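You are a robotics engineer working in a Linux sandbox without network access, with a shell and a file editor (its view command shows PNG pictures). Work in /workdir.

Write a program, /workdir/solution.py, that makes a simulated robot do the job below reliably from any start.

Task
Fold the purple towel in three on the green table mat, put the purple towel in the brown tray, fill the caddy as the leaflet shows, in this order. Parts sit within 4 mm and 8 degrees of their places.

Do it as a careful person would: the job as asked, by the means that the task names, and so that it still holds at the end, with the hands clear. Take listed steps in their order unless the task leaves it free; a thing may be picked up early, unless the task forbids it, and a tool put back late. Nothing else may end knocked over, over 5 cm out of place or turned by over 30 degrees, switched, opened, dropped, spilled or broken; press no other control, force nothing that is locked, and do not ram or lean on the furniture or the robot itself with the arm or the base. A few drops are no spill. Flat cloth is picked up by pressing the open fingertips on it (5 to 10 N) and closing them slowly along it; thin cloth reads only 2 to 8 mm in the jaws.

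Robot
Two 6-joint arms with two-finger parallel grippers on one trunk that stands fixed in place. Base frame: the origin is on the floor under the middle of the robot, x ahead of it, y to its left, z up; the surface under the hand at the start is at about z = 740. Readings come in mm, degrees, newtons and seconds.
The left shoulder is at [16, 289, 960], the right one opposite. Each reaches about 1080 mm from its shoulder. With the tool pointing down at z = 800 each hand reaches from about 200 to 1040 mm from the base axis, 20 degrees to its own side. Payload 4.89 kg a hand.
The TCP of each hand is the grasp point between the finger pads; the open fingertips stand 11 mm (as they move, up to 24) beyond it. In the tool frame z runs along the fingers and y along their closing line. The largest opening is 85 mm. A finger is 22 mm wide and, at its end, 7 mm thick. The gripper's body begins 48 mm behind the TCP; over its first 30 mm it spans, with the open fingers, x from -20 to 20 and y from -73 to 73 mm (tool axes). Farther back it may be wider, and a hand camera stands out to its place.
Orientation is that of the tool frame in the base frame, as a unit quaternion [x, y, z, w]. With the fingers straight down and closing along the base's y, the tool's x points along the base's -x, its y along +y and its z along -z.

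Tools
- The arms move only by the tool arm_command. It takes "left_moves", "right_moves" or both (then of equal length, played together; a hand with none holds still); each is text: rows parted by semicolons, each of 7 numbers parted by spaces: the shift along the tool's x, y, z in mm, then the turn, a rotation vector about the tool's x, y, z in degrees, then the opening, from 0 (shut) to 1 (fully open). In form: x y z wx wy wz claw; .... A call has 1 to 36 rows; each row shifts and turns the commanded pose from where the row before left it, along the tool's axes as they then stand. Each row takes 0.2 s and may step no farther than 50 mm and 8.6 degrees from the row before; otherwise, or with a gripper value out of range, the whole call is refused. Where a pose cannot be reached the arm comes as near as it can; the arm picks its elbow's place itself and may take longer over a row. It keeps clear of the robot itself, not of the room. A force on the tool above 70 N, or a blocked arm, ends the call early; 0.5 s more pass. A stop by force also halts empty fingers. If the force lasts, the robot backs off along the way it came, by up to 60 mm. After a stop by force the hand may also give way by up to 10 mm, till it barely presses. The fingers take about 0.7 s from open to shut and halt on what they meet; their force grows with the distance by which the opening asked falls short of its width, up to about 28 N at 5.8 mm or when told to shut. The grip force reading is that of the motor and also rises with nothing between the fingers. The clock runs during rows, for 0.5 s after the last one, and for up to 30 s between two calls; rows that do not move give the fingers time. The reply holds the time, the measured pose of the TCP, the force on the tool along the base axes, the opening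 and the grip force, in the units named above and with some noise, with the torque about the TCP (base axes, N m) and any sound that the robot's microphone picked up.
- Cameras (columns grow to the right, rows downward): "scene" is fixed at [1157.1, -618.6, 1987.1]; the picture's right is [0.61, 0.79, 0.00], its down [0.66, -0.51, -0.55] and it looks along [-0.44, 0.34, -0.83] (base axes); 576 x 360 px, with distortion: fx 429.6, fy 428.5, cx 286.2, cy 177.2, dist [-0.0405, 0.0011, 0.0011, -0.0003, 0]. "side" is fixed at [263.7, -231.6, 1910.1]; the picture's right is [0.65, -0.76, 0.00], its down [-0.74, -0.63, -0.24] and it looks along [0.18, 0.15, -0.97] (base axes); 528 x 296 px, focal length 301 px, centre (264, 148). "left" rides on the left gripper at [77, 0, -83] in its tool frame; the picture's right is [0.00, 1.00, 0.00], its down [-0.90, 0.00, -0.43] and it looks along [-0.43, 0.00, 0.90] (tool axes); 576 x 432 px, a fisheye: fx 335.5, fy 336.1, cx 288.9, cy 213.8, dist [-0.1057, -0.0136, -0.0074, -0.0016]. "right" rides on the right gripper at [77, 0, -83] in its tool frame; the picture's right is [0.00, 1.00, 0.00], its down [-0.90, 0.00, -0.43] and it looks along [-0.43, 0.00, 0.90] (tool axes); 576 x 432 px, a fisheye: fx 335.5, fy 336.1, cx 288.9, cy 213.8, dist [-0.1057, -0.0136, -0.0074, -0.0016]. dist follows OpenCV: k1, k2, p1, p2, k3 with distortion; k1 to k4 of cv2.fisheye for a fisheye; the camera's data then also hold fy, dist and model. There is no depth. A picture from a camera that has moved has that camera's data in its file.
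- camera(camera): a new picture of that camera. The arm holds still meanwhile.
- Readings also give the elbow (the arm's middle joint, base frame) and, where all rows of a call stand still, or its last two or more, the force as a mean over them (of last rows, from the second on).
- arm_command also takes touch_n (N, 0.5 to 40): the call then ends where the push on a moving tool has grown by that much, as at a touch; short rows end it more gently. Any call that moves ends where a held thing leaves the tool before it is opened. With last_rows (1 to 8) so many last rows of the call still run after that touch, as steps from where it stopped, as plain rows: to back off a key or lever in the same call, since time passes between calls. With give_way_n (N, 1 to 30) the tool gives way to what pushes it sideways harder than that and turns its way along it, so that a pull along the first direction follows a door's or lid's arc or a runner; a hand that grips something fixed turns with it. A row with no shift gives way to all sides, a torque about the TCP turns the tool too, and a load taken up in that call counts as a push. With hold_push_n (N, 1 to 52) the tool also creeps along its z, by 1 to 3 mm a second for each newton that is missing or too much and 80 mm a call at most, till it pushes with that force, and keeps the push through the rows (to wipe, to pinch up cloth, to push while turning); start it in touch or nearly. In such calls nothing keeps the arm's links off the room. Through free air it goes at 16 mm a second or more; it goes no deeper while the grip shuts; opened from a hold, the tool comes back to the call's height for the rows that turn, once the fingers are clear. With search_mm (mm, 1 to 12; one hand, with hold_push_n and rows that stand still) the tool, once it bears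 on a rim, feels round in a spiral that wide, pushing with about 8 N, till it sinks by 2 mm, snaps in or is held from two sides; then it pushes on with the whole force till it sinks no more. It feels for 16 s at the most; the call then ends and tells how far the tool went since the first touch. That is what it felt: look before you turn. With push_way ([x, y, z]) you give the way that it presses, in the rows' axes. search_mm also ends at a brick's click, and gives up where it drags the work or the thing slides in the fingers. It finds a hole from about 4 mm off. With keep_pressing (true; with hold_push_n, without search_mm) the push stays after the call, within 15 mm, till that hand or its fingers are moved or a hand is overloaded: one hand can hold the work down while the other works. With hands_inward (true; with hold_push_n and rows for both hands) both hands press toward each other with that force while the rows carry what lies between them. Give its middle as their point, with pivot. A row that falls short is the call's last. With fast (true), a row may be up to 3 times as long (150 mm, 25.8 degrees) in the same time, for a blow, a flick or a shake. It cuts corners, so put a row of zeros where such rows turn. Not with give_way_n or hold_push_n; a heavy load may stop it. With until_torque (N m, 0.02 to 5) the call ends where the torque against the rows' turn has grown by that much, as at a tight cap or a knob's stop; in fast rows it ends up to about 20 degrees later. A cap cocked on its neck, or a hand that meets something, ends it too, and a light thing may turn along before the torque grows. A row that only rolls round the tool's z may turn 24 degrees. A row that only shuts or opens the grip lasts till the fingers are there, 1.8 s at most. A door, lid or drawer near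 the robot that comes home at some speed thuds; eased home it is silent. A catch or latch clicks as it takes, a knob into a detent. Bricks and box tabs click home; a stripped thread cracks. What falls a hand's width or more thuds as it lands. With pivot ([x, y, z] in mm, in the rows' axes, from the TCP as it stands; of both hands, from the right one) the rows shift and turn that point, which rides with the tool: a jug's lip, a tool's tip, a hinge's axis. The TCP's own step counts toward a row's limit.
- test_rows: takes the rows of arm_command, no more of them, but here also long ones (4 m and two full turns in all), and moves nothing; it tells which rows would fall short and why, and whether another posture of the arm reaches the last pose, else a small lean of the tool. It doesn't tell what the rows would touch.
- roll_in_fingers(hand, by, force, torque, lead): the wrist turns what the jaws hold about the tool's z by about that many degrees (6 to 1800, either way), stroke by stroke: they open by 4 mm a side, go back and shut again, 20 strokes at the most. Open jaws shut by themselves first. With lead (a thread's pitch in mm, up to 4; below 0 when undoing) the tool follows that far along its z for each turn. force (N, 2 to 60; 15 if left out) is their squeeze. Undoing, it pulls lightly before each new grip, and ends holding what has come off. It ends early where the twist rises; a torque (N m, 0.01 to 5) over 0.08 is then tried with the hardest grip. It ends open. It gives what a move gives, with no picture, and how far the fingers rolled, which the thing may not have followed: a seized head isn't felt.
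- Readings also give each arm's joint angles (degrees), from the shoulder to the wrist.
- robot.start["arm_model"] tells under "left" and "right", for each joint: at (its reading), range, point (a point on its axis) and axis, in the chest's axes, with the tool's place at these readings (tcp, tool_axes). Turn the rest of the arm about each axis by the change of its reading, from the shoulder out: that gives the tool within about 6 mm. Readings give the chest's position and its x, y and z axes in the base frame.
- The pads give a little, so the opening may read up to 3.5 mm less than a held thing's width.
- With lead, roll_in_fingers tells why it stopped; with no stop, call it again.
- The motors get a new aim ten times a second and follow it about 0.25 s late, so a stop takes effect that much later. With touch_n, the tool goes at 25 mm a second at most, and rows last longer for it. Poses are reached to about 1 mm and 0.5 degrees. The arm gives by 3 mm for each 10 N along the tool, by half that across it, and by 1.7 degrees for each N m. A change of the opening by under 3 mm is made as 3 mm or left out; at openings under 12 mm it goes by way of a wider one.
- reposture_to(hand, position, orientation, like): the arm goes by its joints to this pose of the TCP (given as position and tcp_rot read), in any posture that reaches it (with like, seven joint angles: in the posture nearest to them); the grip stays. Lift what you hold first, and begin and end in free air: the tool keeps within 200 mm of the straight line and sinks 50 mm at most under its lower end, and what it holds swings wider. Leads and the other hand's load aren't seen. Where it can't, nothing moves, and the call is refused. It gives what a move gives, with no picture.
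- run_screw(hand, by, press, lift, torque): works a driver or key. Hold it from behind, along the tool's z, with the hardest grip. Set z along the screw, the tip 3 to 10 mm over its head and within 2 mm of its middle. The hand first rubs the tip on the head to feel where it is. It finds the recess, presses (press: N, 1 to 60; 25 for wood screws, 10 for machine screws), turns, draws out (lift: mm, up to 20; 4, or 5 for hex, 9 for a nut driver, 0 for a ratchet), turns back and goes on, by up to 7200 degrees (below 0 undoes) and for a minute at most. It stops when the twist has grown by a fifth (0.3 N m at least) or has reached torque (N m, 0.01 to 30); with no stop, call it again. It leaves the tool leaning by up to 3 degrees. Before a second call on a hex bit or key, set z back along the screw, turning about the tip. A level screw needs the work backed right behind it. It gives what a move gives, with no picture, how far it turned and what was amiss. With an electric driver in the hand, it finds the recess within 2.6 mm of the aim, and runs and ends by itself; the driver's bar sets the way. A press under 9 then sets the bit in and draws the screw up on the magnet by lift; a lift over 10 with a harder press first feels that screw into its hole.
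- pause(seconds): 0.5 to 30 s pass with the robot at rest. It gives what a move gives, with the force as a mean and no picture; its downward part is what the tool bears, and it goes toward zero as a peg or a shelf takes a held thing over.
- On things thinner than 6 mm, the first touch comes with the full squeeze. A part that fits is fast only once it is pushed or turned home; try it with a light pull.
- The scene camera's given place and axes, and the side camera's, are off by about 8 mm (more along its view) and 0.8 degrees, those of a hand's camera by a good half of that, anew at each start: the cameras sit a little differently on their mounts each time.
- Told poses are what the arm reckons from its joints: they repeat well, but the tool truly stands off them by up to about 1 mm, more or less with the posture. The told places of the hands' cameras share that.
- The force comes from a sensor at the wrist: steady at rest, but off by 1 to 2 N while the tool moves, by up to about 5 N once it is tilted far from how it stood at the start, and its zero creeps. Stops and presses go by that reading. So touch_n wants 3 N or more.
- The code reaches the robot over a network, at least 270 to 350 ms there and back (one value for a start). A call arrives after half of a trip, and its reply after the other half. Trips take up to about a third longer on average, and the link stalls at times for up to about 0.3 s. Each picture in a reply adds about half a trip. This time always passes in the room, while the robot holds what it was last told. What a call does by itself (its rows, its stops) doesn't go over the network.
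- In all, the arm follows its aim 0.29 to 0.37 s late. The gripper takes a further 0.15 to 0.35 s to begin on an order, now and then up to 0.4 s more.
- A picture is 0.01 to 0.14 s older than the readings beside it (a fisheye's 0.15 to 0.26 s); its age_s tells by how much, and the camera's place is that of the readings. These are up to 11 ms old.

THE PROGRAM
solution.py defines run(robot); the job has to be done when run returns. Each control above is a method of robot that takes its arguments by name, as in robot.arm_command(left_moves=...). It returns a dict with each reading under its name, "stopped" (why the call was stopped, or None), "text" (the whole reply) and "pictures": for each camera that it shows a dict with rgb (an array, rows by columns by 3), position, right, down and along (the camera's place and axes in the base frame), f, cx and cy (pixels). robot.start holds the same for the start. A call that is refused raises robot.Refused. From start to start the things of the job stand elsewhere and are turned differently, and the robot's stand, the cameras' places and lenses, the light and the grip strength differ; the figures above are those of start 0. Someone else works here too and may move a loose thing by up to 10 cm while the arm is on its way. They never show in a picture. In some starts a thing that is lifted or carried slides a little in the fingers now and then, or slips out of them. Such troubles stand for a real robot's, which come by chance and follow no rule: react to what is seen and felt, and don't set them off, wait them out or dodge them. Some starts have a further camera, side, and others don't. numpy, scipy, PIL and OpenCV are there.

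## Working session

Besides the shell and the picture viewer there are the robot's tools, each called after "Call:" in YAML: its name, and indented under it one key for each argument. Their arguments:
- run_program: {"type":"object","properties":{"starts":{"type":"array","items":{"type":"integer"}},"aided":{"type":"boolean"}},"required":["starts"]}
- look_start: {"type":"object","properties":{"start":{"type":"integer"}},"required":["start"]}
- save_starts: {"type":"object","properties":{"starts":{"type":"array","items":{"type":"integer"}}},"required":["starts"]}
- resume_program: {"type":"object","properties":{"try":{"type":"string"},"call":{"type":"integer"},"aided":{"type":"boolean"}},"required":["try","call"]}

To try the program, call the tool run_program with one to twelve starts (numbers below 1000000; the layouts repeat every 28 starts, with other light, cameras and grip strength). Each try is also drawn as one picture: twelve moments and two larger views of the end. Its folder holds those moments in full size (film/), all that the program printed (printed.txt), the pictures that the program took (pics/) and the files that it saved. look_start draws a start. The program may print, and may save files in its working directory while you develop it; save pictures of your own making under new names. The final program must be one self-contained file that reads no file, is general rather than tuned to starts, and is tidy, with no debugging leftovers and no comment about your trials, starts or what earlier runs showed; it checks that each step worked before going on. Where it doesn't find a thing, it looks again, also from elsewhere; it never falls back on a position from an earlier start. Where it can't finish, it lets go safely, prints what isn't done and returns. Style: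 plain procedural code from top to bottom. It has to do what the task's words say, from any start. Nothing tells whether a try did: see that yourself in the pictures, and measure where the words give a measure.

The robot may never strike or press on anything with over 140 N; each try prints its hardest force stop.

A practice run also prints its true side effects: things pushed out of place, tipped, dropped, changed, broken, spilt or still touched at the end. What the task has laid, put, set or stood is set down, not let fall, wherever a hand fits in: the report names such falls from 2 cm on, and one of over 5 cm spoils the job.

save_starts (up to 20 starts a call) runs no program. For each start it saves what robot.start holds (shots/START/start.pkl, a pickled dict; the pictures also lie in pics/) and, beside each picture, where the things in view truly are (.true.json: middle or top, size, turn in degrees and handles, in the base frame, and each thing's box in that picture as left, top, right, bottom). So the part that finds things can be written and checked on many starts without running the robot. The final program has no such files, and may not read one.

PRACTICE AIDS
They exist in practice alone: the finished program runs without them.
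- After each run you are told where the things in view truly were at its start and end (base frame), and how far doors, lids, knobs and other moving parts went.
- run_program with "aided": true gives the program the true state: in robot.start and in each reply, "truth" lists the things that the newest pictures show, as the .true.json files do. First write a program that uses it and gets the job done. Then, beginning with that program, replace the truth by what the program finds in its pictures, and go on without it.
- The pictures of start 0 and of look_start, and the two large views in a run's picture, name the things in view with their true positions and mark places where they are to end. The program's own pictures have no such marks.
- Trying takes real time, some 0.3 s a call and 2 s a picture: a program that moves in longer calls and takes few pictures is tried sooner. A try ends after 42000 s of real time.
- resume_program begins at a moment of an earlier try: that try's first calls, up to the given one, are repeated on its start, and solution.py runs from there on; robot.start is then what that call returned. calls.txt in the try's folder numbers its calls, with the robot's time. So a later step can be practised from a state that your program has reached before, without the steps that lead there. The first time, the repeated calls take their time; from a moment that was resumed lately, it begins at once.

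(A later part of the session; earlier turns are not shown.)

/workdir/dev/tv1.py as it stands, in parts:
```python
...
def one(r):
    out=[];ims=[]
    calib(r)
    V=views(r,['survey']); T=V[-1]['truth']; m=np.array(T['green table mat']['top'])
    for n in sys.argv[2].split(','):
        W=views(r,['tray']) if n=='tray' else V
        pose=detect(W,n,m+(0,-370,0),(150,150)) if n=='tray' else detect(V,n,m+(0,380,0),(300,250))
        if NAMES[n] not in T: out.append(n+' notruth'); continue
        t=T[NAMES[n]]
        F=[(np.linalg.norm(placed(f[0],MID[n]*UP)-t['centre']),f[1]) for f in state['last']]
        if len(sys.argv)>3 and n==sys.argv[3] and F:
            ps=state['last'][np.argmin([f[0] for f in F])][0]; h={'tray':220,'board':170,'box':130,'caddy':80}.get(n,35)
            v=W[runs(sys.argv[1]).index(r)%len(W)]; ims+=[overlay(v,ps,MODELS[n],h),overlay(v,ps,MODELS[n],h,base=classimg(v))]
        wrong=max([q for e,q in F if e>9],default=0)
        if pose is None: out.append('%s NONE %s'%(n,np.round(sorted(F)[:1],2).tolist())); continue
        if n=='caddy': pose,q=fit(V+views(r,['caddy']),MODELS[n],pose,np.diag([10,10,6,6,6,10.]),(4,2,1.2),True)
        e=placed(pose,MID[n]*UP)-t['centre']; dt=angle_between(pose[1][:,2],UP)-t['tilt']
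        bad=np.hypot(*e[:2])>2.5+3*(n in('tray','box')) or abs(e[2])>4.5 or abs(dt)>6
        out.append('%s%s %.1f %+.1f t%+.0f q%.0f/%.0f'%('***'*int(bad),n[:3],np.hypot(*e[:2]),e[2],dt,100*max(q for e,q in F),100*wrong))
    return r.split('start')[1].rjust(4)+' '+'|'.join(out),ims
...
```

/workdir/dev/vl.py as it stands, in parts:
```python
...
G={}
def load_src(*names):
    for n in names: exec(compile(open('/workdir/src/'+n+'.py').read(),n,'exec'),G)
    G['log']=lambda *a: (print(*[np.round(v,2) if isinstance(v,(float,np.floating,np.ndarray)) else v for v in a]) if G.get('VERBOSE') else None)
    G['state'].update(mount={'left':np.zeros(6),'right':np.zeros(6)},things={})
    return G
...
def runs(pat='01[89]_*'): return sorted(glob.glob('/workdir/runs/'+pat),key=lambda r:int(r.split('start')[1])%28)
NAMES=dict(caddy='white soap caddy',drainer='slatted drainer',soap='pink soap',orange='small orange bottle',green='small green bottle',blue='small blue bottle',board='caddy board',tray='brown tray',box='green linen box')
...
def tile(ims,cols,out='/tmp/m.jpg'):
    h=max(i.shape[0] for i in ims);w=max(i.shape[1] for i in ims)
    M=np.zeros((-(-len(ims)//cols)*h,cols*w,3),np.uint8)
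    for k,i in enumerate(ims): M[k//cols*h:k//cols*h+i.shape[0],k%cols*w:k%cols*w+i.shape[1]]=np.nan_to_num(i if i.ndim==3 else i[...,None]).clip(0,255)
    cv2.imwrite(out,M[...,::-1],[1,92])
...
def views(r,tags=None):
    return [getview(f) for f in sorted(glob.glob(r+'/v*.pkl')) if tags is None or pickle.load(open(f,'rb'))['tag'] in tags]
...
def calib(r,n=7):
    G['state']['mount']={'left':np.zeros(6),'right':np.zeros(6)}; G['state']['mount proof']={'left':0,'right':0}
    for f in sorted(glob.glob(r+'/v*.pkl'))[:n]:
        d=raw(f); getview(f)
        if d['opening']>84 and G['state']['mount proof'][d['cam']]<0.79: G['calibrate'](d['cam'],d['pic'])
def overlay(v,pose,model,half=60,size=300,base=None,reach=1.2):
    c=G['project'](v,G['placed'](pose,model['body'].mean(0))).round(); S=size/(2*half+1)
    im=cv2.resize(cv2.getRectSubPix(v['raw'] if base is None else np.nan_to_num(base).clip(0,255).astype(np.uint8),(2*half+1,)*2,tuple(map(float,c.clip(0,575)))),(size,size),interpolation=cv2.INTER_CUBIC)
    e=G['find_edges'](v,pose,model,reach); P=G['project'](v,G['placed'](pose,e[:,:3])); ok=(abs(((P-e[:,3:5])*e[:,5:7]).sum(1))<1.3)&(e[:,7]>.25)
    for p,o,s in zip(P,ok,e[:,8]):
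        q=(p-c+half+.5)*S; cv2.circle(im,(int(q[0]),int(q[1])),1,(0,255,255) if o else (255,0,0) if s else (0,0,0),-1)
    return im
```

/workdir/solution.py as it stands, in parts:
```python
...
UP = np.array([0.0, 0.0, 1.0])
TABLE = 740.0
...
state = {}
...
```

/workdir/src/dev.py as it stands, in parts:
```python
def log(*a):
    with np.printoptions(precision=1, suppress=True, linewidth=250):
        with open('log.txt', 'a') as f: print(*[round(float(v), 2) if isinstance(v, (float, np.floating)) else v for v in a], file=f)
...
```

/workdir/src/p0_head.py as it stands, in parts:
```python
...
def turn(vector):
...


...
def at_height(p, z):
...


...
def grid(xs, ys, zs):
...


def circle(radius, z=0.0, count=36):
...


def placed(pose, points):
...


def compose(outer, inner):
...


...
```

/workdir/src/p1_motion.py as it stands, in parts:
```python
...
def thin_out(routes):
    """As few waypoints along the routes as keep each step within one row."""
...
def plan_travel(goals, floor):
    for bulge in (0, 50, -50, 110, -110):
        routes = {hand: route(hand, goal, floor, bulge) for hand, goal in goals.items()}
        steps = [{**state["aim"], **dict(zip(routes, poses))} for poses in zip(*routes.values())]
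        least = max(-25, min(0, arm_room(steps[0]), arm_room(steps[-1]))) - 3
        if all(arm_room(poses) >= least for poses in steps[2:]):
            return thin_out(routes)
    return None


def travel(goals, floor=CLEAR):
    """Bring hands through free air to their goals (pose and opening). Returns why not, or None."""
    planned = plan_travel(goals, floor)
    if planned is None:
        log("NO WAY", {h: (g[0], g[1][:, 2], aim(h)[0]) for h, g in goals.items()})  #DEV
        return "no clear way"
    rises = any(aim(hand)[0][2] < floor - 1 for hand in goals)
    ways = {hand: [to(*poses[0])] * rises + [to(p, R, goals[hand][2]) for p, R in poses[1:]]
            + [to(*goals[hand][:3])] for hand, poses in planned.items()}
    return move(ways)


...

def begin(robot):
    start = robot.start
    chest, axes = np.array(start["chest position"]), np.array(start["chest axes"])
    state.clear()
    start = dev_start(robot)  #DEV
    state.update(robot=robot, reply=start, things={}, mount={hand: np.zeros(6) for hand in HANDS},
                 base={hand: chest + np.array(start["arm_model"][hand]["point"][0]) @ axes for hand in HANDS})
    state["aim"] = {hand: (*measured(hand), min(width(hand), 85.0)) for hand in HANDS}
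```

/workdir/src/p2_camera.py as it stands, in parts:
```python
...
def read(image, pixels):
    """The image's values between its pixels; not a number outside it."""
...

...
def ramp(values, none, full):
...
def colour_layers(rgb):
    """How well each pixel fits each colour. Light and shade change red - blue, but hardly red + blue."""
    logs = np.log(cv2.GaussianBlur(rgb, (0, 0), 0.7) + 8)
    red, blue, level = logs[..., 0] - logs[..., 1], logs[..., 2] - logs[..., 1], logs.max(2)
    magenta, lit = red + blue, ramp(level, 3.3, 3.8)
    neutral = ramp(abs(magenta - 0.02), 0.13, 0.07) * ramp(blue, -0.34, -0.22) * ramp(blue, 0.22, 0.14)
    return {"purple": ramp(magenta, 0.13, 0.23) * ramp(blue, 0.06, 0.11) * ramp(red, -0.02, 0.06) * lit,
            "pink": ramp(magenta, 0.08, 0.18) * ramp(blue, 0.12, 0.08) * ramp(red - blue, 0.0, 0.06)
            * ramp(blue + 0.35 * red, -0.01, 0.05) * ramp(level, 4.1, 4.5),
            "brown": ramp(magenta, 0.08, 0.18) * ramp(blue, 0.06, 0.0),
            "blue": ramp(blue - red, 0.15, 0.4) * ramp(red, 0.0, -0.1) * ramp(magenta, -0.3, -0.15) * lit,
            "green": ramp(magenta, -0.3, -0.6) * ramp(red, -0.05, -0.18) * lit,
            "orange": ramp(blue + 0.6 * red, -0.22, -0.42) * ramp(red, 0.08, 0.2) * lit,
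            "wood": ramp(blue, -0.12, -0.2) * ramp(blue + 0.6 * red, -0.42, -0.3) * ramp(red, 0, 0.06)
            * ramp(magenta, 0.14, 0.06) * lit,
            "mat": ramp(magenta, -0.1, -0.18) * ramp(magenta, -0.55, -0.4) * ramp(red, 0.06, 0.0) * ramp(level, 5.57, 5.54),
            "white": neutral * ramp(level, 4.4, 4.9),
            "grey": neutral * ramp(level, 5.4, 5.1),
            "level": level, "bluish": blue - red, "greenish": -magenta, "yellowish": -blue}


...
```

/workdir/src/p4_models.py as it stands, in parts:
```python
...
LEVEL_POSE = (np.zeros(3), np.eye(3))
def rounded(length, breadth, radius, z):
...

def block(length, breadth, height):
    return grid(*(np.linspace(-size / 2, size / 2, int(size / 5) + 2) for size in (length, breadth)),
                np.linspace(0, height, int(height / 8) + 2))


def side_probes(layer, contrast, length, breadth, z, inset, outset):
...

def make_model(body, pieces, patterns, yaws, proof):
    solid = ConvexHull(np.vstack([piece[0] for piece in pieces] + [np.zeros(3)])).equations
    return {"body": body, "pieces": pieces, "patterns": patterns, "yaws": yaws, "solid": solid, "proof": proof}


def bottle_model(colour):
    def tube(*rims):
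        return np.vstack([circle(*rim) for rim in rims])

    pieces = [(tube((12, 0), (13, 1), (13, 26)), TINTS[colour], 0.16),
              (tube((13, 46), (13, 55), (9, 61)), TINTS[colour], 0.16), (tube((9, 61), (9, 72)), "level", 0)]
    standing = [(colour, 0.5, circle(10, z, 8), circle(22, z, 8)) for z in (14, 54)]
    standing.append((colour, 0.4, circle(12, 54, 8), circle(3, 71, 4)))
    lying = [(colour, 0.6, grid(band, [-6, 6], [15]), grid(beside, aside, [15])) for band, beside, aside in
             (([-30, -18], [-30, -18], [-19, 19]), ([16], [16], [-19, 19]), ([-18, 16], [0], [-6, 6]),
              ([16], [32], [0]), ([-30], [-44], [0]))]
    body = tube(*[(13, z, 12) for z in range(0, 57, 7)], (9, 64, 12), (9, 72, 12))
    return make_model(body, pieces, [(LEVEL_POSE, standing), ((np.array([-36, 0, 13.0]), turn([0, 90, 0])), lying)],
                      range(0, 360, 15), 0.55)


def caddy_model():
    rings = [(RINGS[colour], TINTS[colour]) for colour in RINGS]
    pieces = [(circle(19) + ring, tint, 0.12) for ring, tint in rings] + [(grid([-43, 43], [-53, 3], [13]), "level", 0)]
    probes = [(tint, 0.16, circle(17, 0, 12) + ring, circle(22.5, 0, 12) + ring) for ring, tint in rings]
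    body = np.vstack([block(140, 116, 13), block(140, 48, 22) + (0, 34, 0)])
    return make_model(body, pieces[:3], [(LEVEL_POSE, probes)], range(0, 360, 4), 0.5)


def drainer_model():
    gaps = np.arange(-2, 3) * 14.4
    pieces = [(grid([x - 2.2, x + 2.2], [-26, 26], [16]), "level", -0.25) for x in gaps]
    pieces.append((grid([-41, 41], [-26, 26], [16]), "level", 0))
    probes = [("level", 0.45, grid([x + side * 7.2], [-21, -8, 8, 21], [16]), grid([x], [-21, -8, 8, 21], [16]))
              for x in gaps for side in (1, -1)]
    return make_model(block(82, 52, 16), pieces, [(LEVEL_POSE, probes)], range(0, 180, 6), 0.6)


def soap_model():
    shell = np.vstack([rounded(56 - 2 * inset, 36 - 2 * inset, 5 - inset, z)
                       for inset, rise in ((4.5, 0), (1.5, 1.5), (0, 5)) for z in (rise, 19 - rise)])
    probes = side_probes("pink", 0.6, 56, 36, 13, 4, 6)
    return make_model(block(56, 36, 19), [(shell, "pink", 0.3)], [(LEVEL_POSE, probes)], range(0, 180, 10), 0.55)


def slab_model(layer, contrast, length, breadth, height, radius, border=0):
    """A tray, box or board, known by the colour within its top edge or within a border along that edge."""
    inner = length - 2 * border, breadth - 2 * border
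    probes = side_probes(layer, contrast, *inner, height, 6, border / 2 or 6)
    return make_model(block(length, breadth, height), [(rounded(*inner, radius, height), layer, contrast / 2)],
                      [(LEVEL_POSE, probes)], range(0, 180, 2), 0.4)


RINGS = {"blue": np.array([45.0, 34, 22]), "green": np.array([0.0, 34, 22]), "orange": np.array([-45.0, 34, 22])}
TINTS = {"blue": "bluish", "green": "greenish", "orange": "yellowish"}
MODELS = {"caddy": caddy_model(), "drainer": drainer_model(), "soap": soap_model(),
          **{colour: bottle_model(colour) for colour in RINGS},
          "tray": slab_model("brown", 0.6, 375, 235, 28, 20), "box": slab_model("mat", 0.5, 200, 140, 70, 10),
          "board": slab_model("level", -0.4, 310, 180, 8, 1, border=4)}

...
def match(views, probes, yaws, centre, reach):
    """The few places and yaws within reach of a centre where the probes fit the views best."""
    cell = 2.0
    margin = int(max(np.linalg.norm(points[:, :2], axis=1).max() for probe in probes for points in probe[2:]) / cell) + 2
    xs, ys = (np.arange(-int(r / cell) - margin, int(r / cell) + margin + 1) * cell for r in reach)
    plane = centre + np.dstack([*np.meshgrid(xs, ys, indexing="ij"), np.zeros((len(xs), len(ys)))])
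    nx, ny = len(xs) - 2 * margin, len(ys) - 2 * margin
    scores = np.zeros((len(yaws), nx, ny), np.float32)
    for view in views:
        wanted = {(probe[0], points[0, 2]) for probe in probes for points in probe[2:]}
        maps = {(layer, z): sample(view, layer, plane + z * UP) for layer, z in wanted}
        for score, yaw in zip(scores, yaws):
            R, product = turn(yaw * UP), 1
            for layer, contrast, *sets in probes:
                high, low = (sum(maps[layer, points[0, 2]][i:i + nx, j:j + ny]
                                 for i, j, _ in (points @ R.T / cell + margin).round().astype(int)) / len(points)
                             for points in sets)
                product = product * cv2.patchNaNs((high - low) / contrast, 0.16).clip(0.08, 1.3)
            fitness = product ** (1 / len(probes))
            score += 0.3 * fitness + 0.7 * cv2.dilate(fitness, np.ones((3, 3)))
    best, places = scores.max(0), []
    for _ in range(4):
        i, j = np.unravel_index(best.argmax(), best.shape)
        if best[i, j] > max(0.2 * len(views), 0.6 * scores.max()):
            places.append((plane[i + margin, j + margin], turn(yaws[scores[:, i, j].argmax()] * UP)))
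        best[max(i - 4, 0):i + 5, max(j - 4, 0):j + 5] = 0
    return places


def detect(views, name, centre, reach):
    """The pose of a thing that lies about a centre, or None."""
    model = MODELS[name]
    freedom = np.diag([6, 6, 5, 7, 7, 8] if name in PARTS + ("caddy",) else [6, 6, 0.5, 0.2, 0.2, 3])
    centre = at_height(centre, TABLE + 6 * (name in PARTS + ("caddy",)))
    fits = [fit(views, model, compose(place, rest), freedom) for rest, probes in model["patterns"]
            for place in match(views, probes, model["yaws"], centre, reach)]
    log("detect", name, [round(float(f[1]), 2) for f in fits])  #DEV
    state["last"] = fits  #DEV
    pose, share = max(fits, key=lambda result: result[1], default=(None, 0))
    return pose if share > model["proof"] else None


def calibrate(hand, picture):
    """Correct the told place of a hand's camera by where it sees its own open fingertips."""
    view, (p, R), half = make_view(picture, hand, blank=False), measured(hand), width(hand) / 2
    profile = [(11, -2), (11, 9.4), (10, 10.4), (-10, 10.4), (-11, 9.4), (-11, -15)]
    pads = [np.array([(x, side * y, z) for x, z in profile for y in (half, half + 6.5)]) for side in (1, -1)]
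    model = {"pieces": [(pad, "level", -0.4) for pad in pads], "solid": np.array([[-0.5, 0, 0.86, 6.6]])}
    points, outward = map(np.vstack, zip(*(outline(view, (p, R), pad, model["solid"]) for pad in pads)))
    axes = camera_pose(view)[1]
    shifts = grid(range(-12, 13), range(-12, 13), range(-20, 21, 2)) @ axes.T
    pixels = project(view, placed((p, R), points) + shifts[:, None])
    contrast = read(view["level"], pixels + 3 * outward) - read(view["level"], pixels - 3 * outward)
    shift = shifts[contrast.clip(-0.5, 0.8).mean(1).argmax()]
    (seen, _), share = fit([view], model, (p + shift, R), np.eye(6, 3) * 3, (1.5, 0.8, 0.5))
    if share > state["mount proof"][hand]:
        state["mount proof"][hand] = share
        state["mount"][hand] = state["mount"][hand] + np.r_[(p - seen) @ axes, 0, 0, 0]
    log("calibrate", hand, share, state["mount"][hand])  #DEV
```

```bash
cd /workdir && python3 - <<'E'
s=open('src/p1_motion.py').read()
s=s.replace("            return thin_out(routes)\n","            return routes\n")
s=s.replace("for hand, poses in planned.items()}","for hand, poses in thin_out(planned).items()}")
i=s.index("def begin(robot):"); s=s[:i].rstrip()+"\n"
open('src/p1_motion.py','w').write(s)
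s=open('src/p4_models.py').read()
s=s.replace('''    pieces = [(circle(19) + ring, tint, 0.12) for ring, tint in rings] + [(grid([-43, 43], [-53, 3], [13]), "level", 0)]
''','''    pieces = [(circle(19) + ring, tint, 0.12) for ring, tint in rings]
    pieces.append((grid([-43, 43], [-53, 3], [13]), "level", 0))
''').replace("pieces[:3]","pieces")
s=s.replace('''def block(length, breadth, height):
    return grid(*(np.linspace(-size / 2, size / 2, int(size / 5) + 2) for size in (length, breadth)),
                np.linspace(0, height, int(height / 8) + 2))
''','''def faces(length, breadth, *heights):
    return grid(*(np.linspace(-size / 2, size / 2, int(size / 6) + 2) for size in (length, breadth)), heights)
''')
s=s.replace("np.vstack([block(140, 116, 13), block(140, 48, 22) + (0, 34, 0)])","np.vstack([faces(140, 116, 13), faces(140, 48, 22) + (0, 34, 0)])")
s=s.replace("block(82, 52, 16)","faces(82, 52, 0, 16)").replace("block(56, 36, 19)","faces(56, 36, 0, 19)").replace("block(length, breadth, height)","faces(length, breadth, height)")
s=s.replace('''    solid = ConvexHull(np.vstack([piece[0] for piece in pieces] + [np.zeros(3)])).equations
    return {"body": body, "pieces": pieces, "patterns": patterns, "yaws": yaws, "solid": solid, "proof": proof}''','''    solid = ConvexHull(np.vstack([piece[0] for piece in pieces])).equations if round_body else np.eye(1, 4, 3)
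    return {"body": body, "pieces": pieces, "patterns": patterns, "yaws": yaws, "solid": solid, "proof": proof}''').replace("yaws, proof):","yaws, proof, round_body=False):").replace("range(0, 360, 15), 0.55)","range(0, 360, 15), 0.55, round_body=True)")
i=s.index("def slab_model"); j=s.index("RINGS = {")
s=s[:i]+'''def holder_model(colour, length, breadth, height):
    shell = np.vstack([rounded(length, breadth, 16, height), rounded(length - 8, breadth - 8, 16, 0)])
    probes = side_probes(colour, 0.6, length, breadth, height / 2, 8, height / 2)
    return make_model(faces(length, breadth, height), [(shell, colour, 0.3)], [(LEVEL_POSE, probes)],
                      range(0, 180, 3), 0.4)


def board_model():
    probes = side_probes("level", -0.4, 302, 172, 8, 6, 3)
    return make_model(faces(310, 180, 8), [(rounded(302, 172, 1, 8), "level", -0.2)], [(LEVEL_POSE, probes)],
                      range(0, 180, 2), 0.4)


RECESS = np.array([0.0, -25.5, 8])
'''+s[j:]
s=s.replace('''"tray": slab_model("brown", 0.6, 375, 235, 28, 20), "box": slab_model("mat", 0.5, 200, 140, 70, 10),
          "board": slab_model("level", -0.4, 310, 180, 8, 1, border=4)}''','''"tray": holder_model("brown", 375, 235, 28), "box": holder_model("mat", 200, 140, 70), "board": board_model()}''')
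s=s.replace('''            places.append((plane[i + margin, j + margin], turn(yaws[scores[:, i, j].argmax()] * UP)))''','''            pose = plane[i + margin, j + margin], turn(yaws[scores[:, i, j].argmax()] * UP)
            places.append((pose, best[i, j] / scores.max()))''')
i=s.index("def detect("); j=s.index("def calibrate(")
s=s[:i]+'''def detect(views, name, centre, reach, guess=None):
    """The pose of a thing that lies within reach of a centre, or None."""
    model, loose = MODELS[name], name in PARTS + ("caddy",)
    freedom = np.diag([6, 6, 5, 6, 6, 8] if loose else [9, 9, 0.1, 0.1, 0.1, 3])
    starts = [(compose(place, rest), score) for rest, probes in model["patterns"]
              for place, score in match(views, probes, model["yaws"], at_height(centre, TABLE + 6 * loose), reach)]
    fits = [(*fit(views, model, pose, freedom, (14, 7, 4, 2, 1.2)[loose:]), score)
            for pose, score in starts + [(guess, 0.95)] * bool(guess)]
    log("   detect", name, [(round(float(f[1]), 2), round(float(f[2]), 2)) for f in fits])  #DEV
    state["last"] = fits  #DEV
    pose, share, _ = max(fits, key=lambda result: result[1] + 0.3 * result[2], default=(None, 0, 0))
    log_found(name, pose if share > model["proof"] else None)  #DEV
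    return pose if share > model["proof"] else None


'''+s[j:]
open('src/p4_models.py','w').write(s)
s=open('dev/vl.py').read()
s=s.replace("    G['state'].update(mount","    G['log_found']=lambda *a:None\n    G['state'].update(mount")
open('dev/vl.py','w').write(s)
s=open('dev/tv1.py').read()
s=s.replace("else detect(V,n,m+(0,380,0),(300,250))","else detect(V,n,m+(0,380,0),(300,250)) if n!='caddy' else next((p for p in (detect([v],n,m+(0,380,0),(300,250)) for v in V) if p),None)")
s=s.replace("np.diag([10,10,6,6,6,10.]),(4,2,1.2),True)","np.diag([10,10,6,6,6,10.]),(7,4,2,1.2),True)")
open('dev/tv1.py','w').write(s)
E
export OMP_NUM_THREADS=1; time python3 dev/tv1.py '01[89]_*' caddy,drainer,soap,orange,green,blue,board,box,tray orange
```

```text
  28 cad 0.4 +0.6 t+1 q94/30|dra 0.6 -1.3 t+0 q89/80|soa 1.8 -2.6 t+3 q71/0|ora 0.5 +0.7 t+1 q81/28|***gre 2.9 +1.5 t+8 q86/67|blu 0.5 -1.2 t+1 q75/38|boa 1.4 -0.1 t+0 q54/25|box NONE [[5.12, 0.31]]|tra 0.5 -0.1 t+0 q85/0
  57 cad 0.6 +0.6 t+1 q92/31|dra 1.3 +0.3 t+1 q91/82|soa 1.0 +0.0 t+3 q90/0|ora 0.2 -0.6 t+0 q92/32|gre 0.2 -0.3 t+0 q69/33|blu 0.3 -1.1 t+0 q72/37|boa 0.9 -0.1 t+0 q51/34|box NONE [[399.15, 0.2]]|tra 5.2 -0.1 t+0 q73/0
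  86 cad 0.6 +1.9 t+1 q92/28|dra 2.2 +1.7 t-0 q93/81|***soa 3.0 -4.8 t+2 q72/0|ora 0.6 +0.4 t+1 q81/33|gre 0.5 +1.1 t+1 q80/39|blu 1.3 +1.2 t+1 q87/46|boa 1.8 -0.2 t+0 q66/36|box NONE [[407.08, 0.22]]|***tra 6.4 -0.0 t+0 q85/0
 115 cad 0.6 +0.6 t+0 q93/48|dra 0.9 -1.1 t+2 q90/80|***soa 3.2 -2.4 t+14 q93/0|ora 0.7 -0.7 t+0 q83/29|gre 0.9 -1.6 t-1 q95/36|blu 0.7 -1.3 t+0 q77/41|boa 1.5 -0.1 t+0 q59/49|box NONE [[11.06, 0.3]]|tra 2.6 -0.1 t+0 q84/0
 144 cad 0.7 +0.3 t+1 q88/24|dra 0.1 -0.3 t+0 q91/80|soa 0.2 -1.4 t+2 q85/0|ora 0.2 -1.0 t-1 q95/27|gre 0.5 +0.1 t+1 q73/29|blu 0.5 -0.6 t+1 q85/38|boa 0.9 -0.1 t+0 q54/30|box 5.3 -0.0 t+0 q44/17|tra 0.9 -0.1 t+0 q99/0
 173 cad 0.8 +0.3 t+1 q90/43|dra 1.5 -2.2 t+3 q90/65|soa 0.7 +0.4 t+2 q93/0|ora 0.3 -0.6 t+0 q72/35|gre 0.7 -0.3 t+1 q69/39|blu 0.8 -0.3 t+0 q85/35|boa 0.7 -0.1 t+0 q60/39|box NONE [[13.86, 0.25]]|tra 4.5 -0.0 t+0 q89/0
 202 cad 0.9 +0.2 t+1 q80/33|dra 0.5 +1.1 t+0 q94/71|soa 1.3 +0.8 t+3 q71/0|ora 1.3 -0.1 t+0 q79/51|gre 1.1 -1.1 t-1 q91/44|blu 2.3 +1.3 t+1 q81/24|boa 1.6 -0.1 t+0 q68/42|box NONE [[385.29, 0.25]]|tra 4.1 -0.0 t+0 q99/0
 231 cad 0.7 +0.7 t+1 q85/28|dra 0.4 -1.8 t+0 q90/63|soa 0.9 +1.2 t+3 q81/0|ora 0.3 -0.7 t+0 q92/34|gre 0.9 -0.3 t-0 q87/34|blu 0.4 -0.5 t+1 q93/59|board NONE [[16.02, 0.41]]|box NONE [[404.1, 0.34]]|tra 4.2 -0.1 t+0 q85/0
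 260 cad 0.2 +0.6 t+1 q82/30|***dra 5.6 +0.3 t-4 q81/75|soap NONE [[94.05, 0.15]]|ora 0.9 -2.1 t-1 q97/76|gre 0.7 -0.5 t+0 q78/27|blu 0.5 -0.8 t+0 q75/35|boa 1.1 -0.1 t+0 q63/58|box NONE [[408.29, 0.38]]|tra 2.3 -0.1 t+0 q69/0
 289 cad 0.3 +0.8 t+0 q94/49|dra 2.3 -0.4 t-2 q88/80|soa 0.6 -0.9 t-3 q94/0|ora 0.4 +0.3 t+0 q82/28|gre 0.6 -0.2 t+1 q98/69|blu 0.7 -0.3 t+1 q77/33|boa 1.6 -0.1 t+0 q51/48|box NONE [[12.41, 0.22]]|tra 1.4 -0.0 t+0 q93/0
 318 cad 0.6 +1.0 t+1 q78/46|dra 0.7 +0.0 t-0 q88/68|soa 1.5 -2.6 t+3 q79/0|ora 0.5 +0.6 t-5 q93/54|gre 1.0 +0.4 t+1 q74/30|blu 1.2 +1.0 t+2 q96/70|boa 1.0 -0.1 t+0 q58/43|box 3.2 -0.0 t+0 q46/28|tra 1.5 -0.0 t+0 q78/0
 347 cad 0.6 +0.6 t+0 q79/35|***dra 2.8 -7.4 t-5 q79/76|soa 0.4 +0.3 t+2 q86/0|ora 1.3 -2.8 t-1 q93/34|gre 0.9 -0.7 t+1 q69/27|blu 0.9 -1.5 t+1 q69/29|boa 2.1 -0.1 t+0 q49/41|box NONE [[7.94, 0.27]]|tra 0.9 -0.0 t+0 q82/0
  12 cad 0.9 +0.1 t+1 q73/42|dra 0.5 -2.0 t+0 q86/76|soap NONE [[1.18, 0.49]]|ora 0.5 -2.4 t-0 q92/32|gre 0.4 -1.7 t-1 q96/39|blu 1.0 -0.7 t+0 q80/28|boa 2.1 -0.1 t+0 q48/42|box NONE [[404.5, 0.25]]|tra 1.5 -0.1 t+0 q80/0
  27 cad 1.3 +0.5 t+1 q98/37|dra 1.0 -0.2 t+1 q90/62|soa 1.2 +0.6 t+1 q76/0|ora 1.0 -1.0 t-1 q91/36|gre 1.0 -0.8 t+1 q81/37|blu 1.1 -0.4 t+0 q73/33|boa 0.5 -0.0 t+0 q52/38|box NONE [[402.12, 0.28]]|tra 2.2 -0.1 t+0 q96/0
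real	0m50.266s
user	1m34.748s
sys	0m1.784s
```

```bash
cd /workdir && python3 - <<'E'
s=open('src/p4_models.py').read()
s=s.replace('''side_probes("level", -0.4, 302, 172, 8, 6, 3)''','''side_probes("yellowish", -0.16, 302, 172, 8, 6, 4)''').replace('''(rounded(302, 172, 1, 8), "level", -0.2)''','''(rounded(302, 172, 1, 8), "yellowish", -0.1)''')
open('src/p4_models.py','w').write(s)
s=open('src/p2_camera.py').read()
i=s.index('            "pink": ramp'); j=s.index('            "brown"')
s=s[:i]+'''            "pink": np.maximum(pink, glare * ramp(cv2.blur(pink, (21, 21)), 0.02, 0.08)),
'''+s[j:]
s=s.replace('''    return {"purple"''','''    pink = (ramp(magenta, 0.08, 0.18) * ramp(blue, 0.12, 0.08) * ramp(red - blue, 0.0, 0.06)
            * ramp(blue + 0.35 * red, -0.01, 0.05) * ramp(level, 4.1, 4.5))
    glare = ramp(logs.min(2), 5.33, 5.43) * ramp(blue, -0.04, -0.02) * ramp(red - blue, -0.04, -0.02)
    return {"purple"''')
open('src/p2_camera.py','w').write(s)
E
cat > /tmp/c.py <<'E'
import sys,time,json; sys.path.insert(0,'/workdir/dev')
from vl import *
globals().update(load_src('p0_head','p1_motion','p2_camera','p3_fit','p4_models'))
ims=[]
for i,n in ((11,'drainer'),(8,'drainer'),(2,'soap'),(3,'soap'),(7,'board'),(12,'soap')):
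    r=runs()[i]; calib(r); V=views(r,['survey']); t=V[0]['truth'][NAMES['caddy']]
    fit(V+views(r,['caddy']),MODELS['caddy'],(np.array(t['centre'])-11*UP,turn(t['yaw']*UP)),np.diag([6,6,5,7,7,8]),tune_mount=True)
    t=V[-1]['truth'][NAMES[n]]; pose=detect(V,n,np.array(t['centre']),(60,60)); print(n,[(round(float(f[1]),2),round(float(f[2]),2)) for f in state['last']],pose and placed(pose,MODELS[n]['body'].mean(0))-t['centre'])
    for v in V: ims.append(overlay(v,pose or state['last'][0][0],MODELS[n],dict(drainer=50,soap=36,board=170)[n]))
tile(ims,6)
E
OMP_NUM_THREADS=1 python3 /tmp/c.py
```

```text
drainer [(0.87, 1.0), (0.73, 0.92), (0.76, 0.78), (0.7, 0.73)] [-2.   0.1 -6.9]
drainer [(0.8, 1.0), (0.66, 0.94), (0.66, 0.92), (0.75, 0.84)] [5.5 0.1 0.3]
soap [(0.78, 1.0)] [ 0.4 -3.  -4.9]
soap [(0.92, 1.0), (0.93, 0.67)] [-3.1 -0.2 -2.3]
board [(0.54, 1.0), (0.45, 0.81), (0.54, 0.71), (0.55, 0.71)] [1.4 1.5 3.9]
soap [(0.84, 1.0), (0.82, 0.62)] [-0.1 -0.3  0.7]
```

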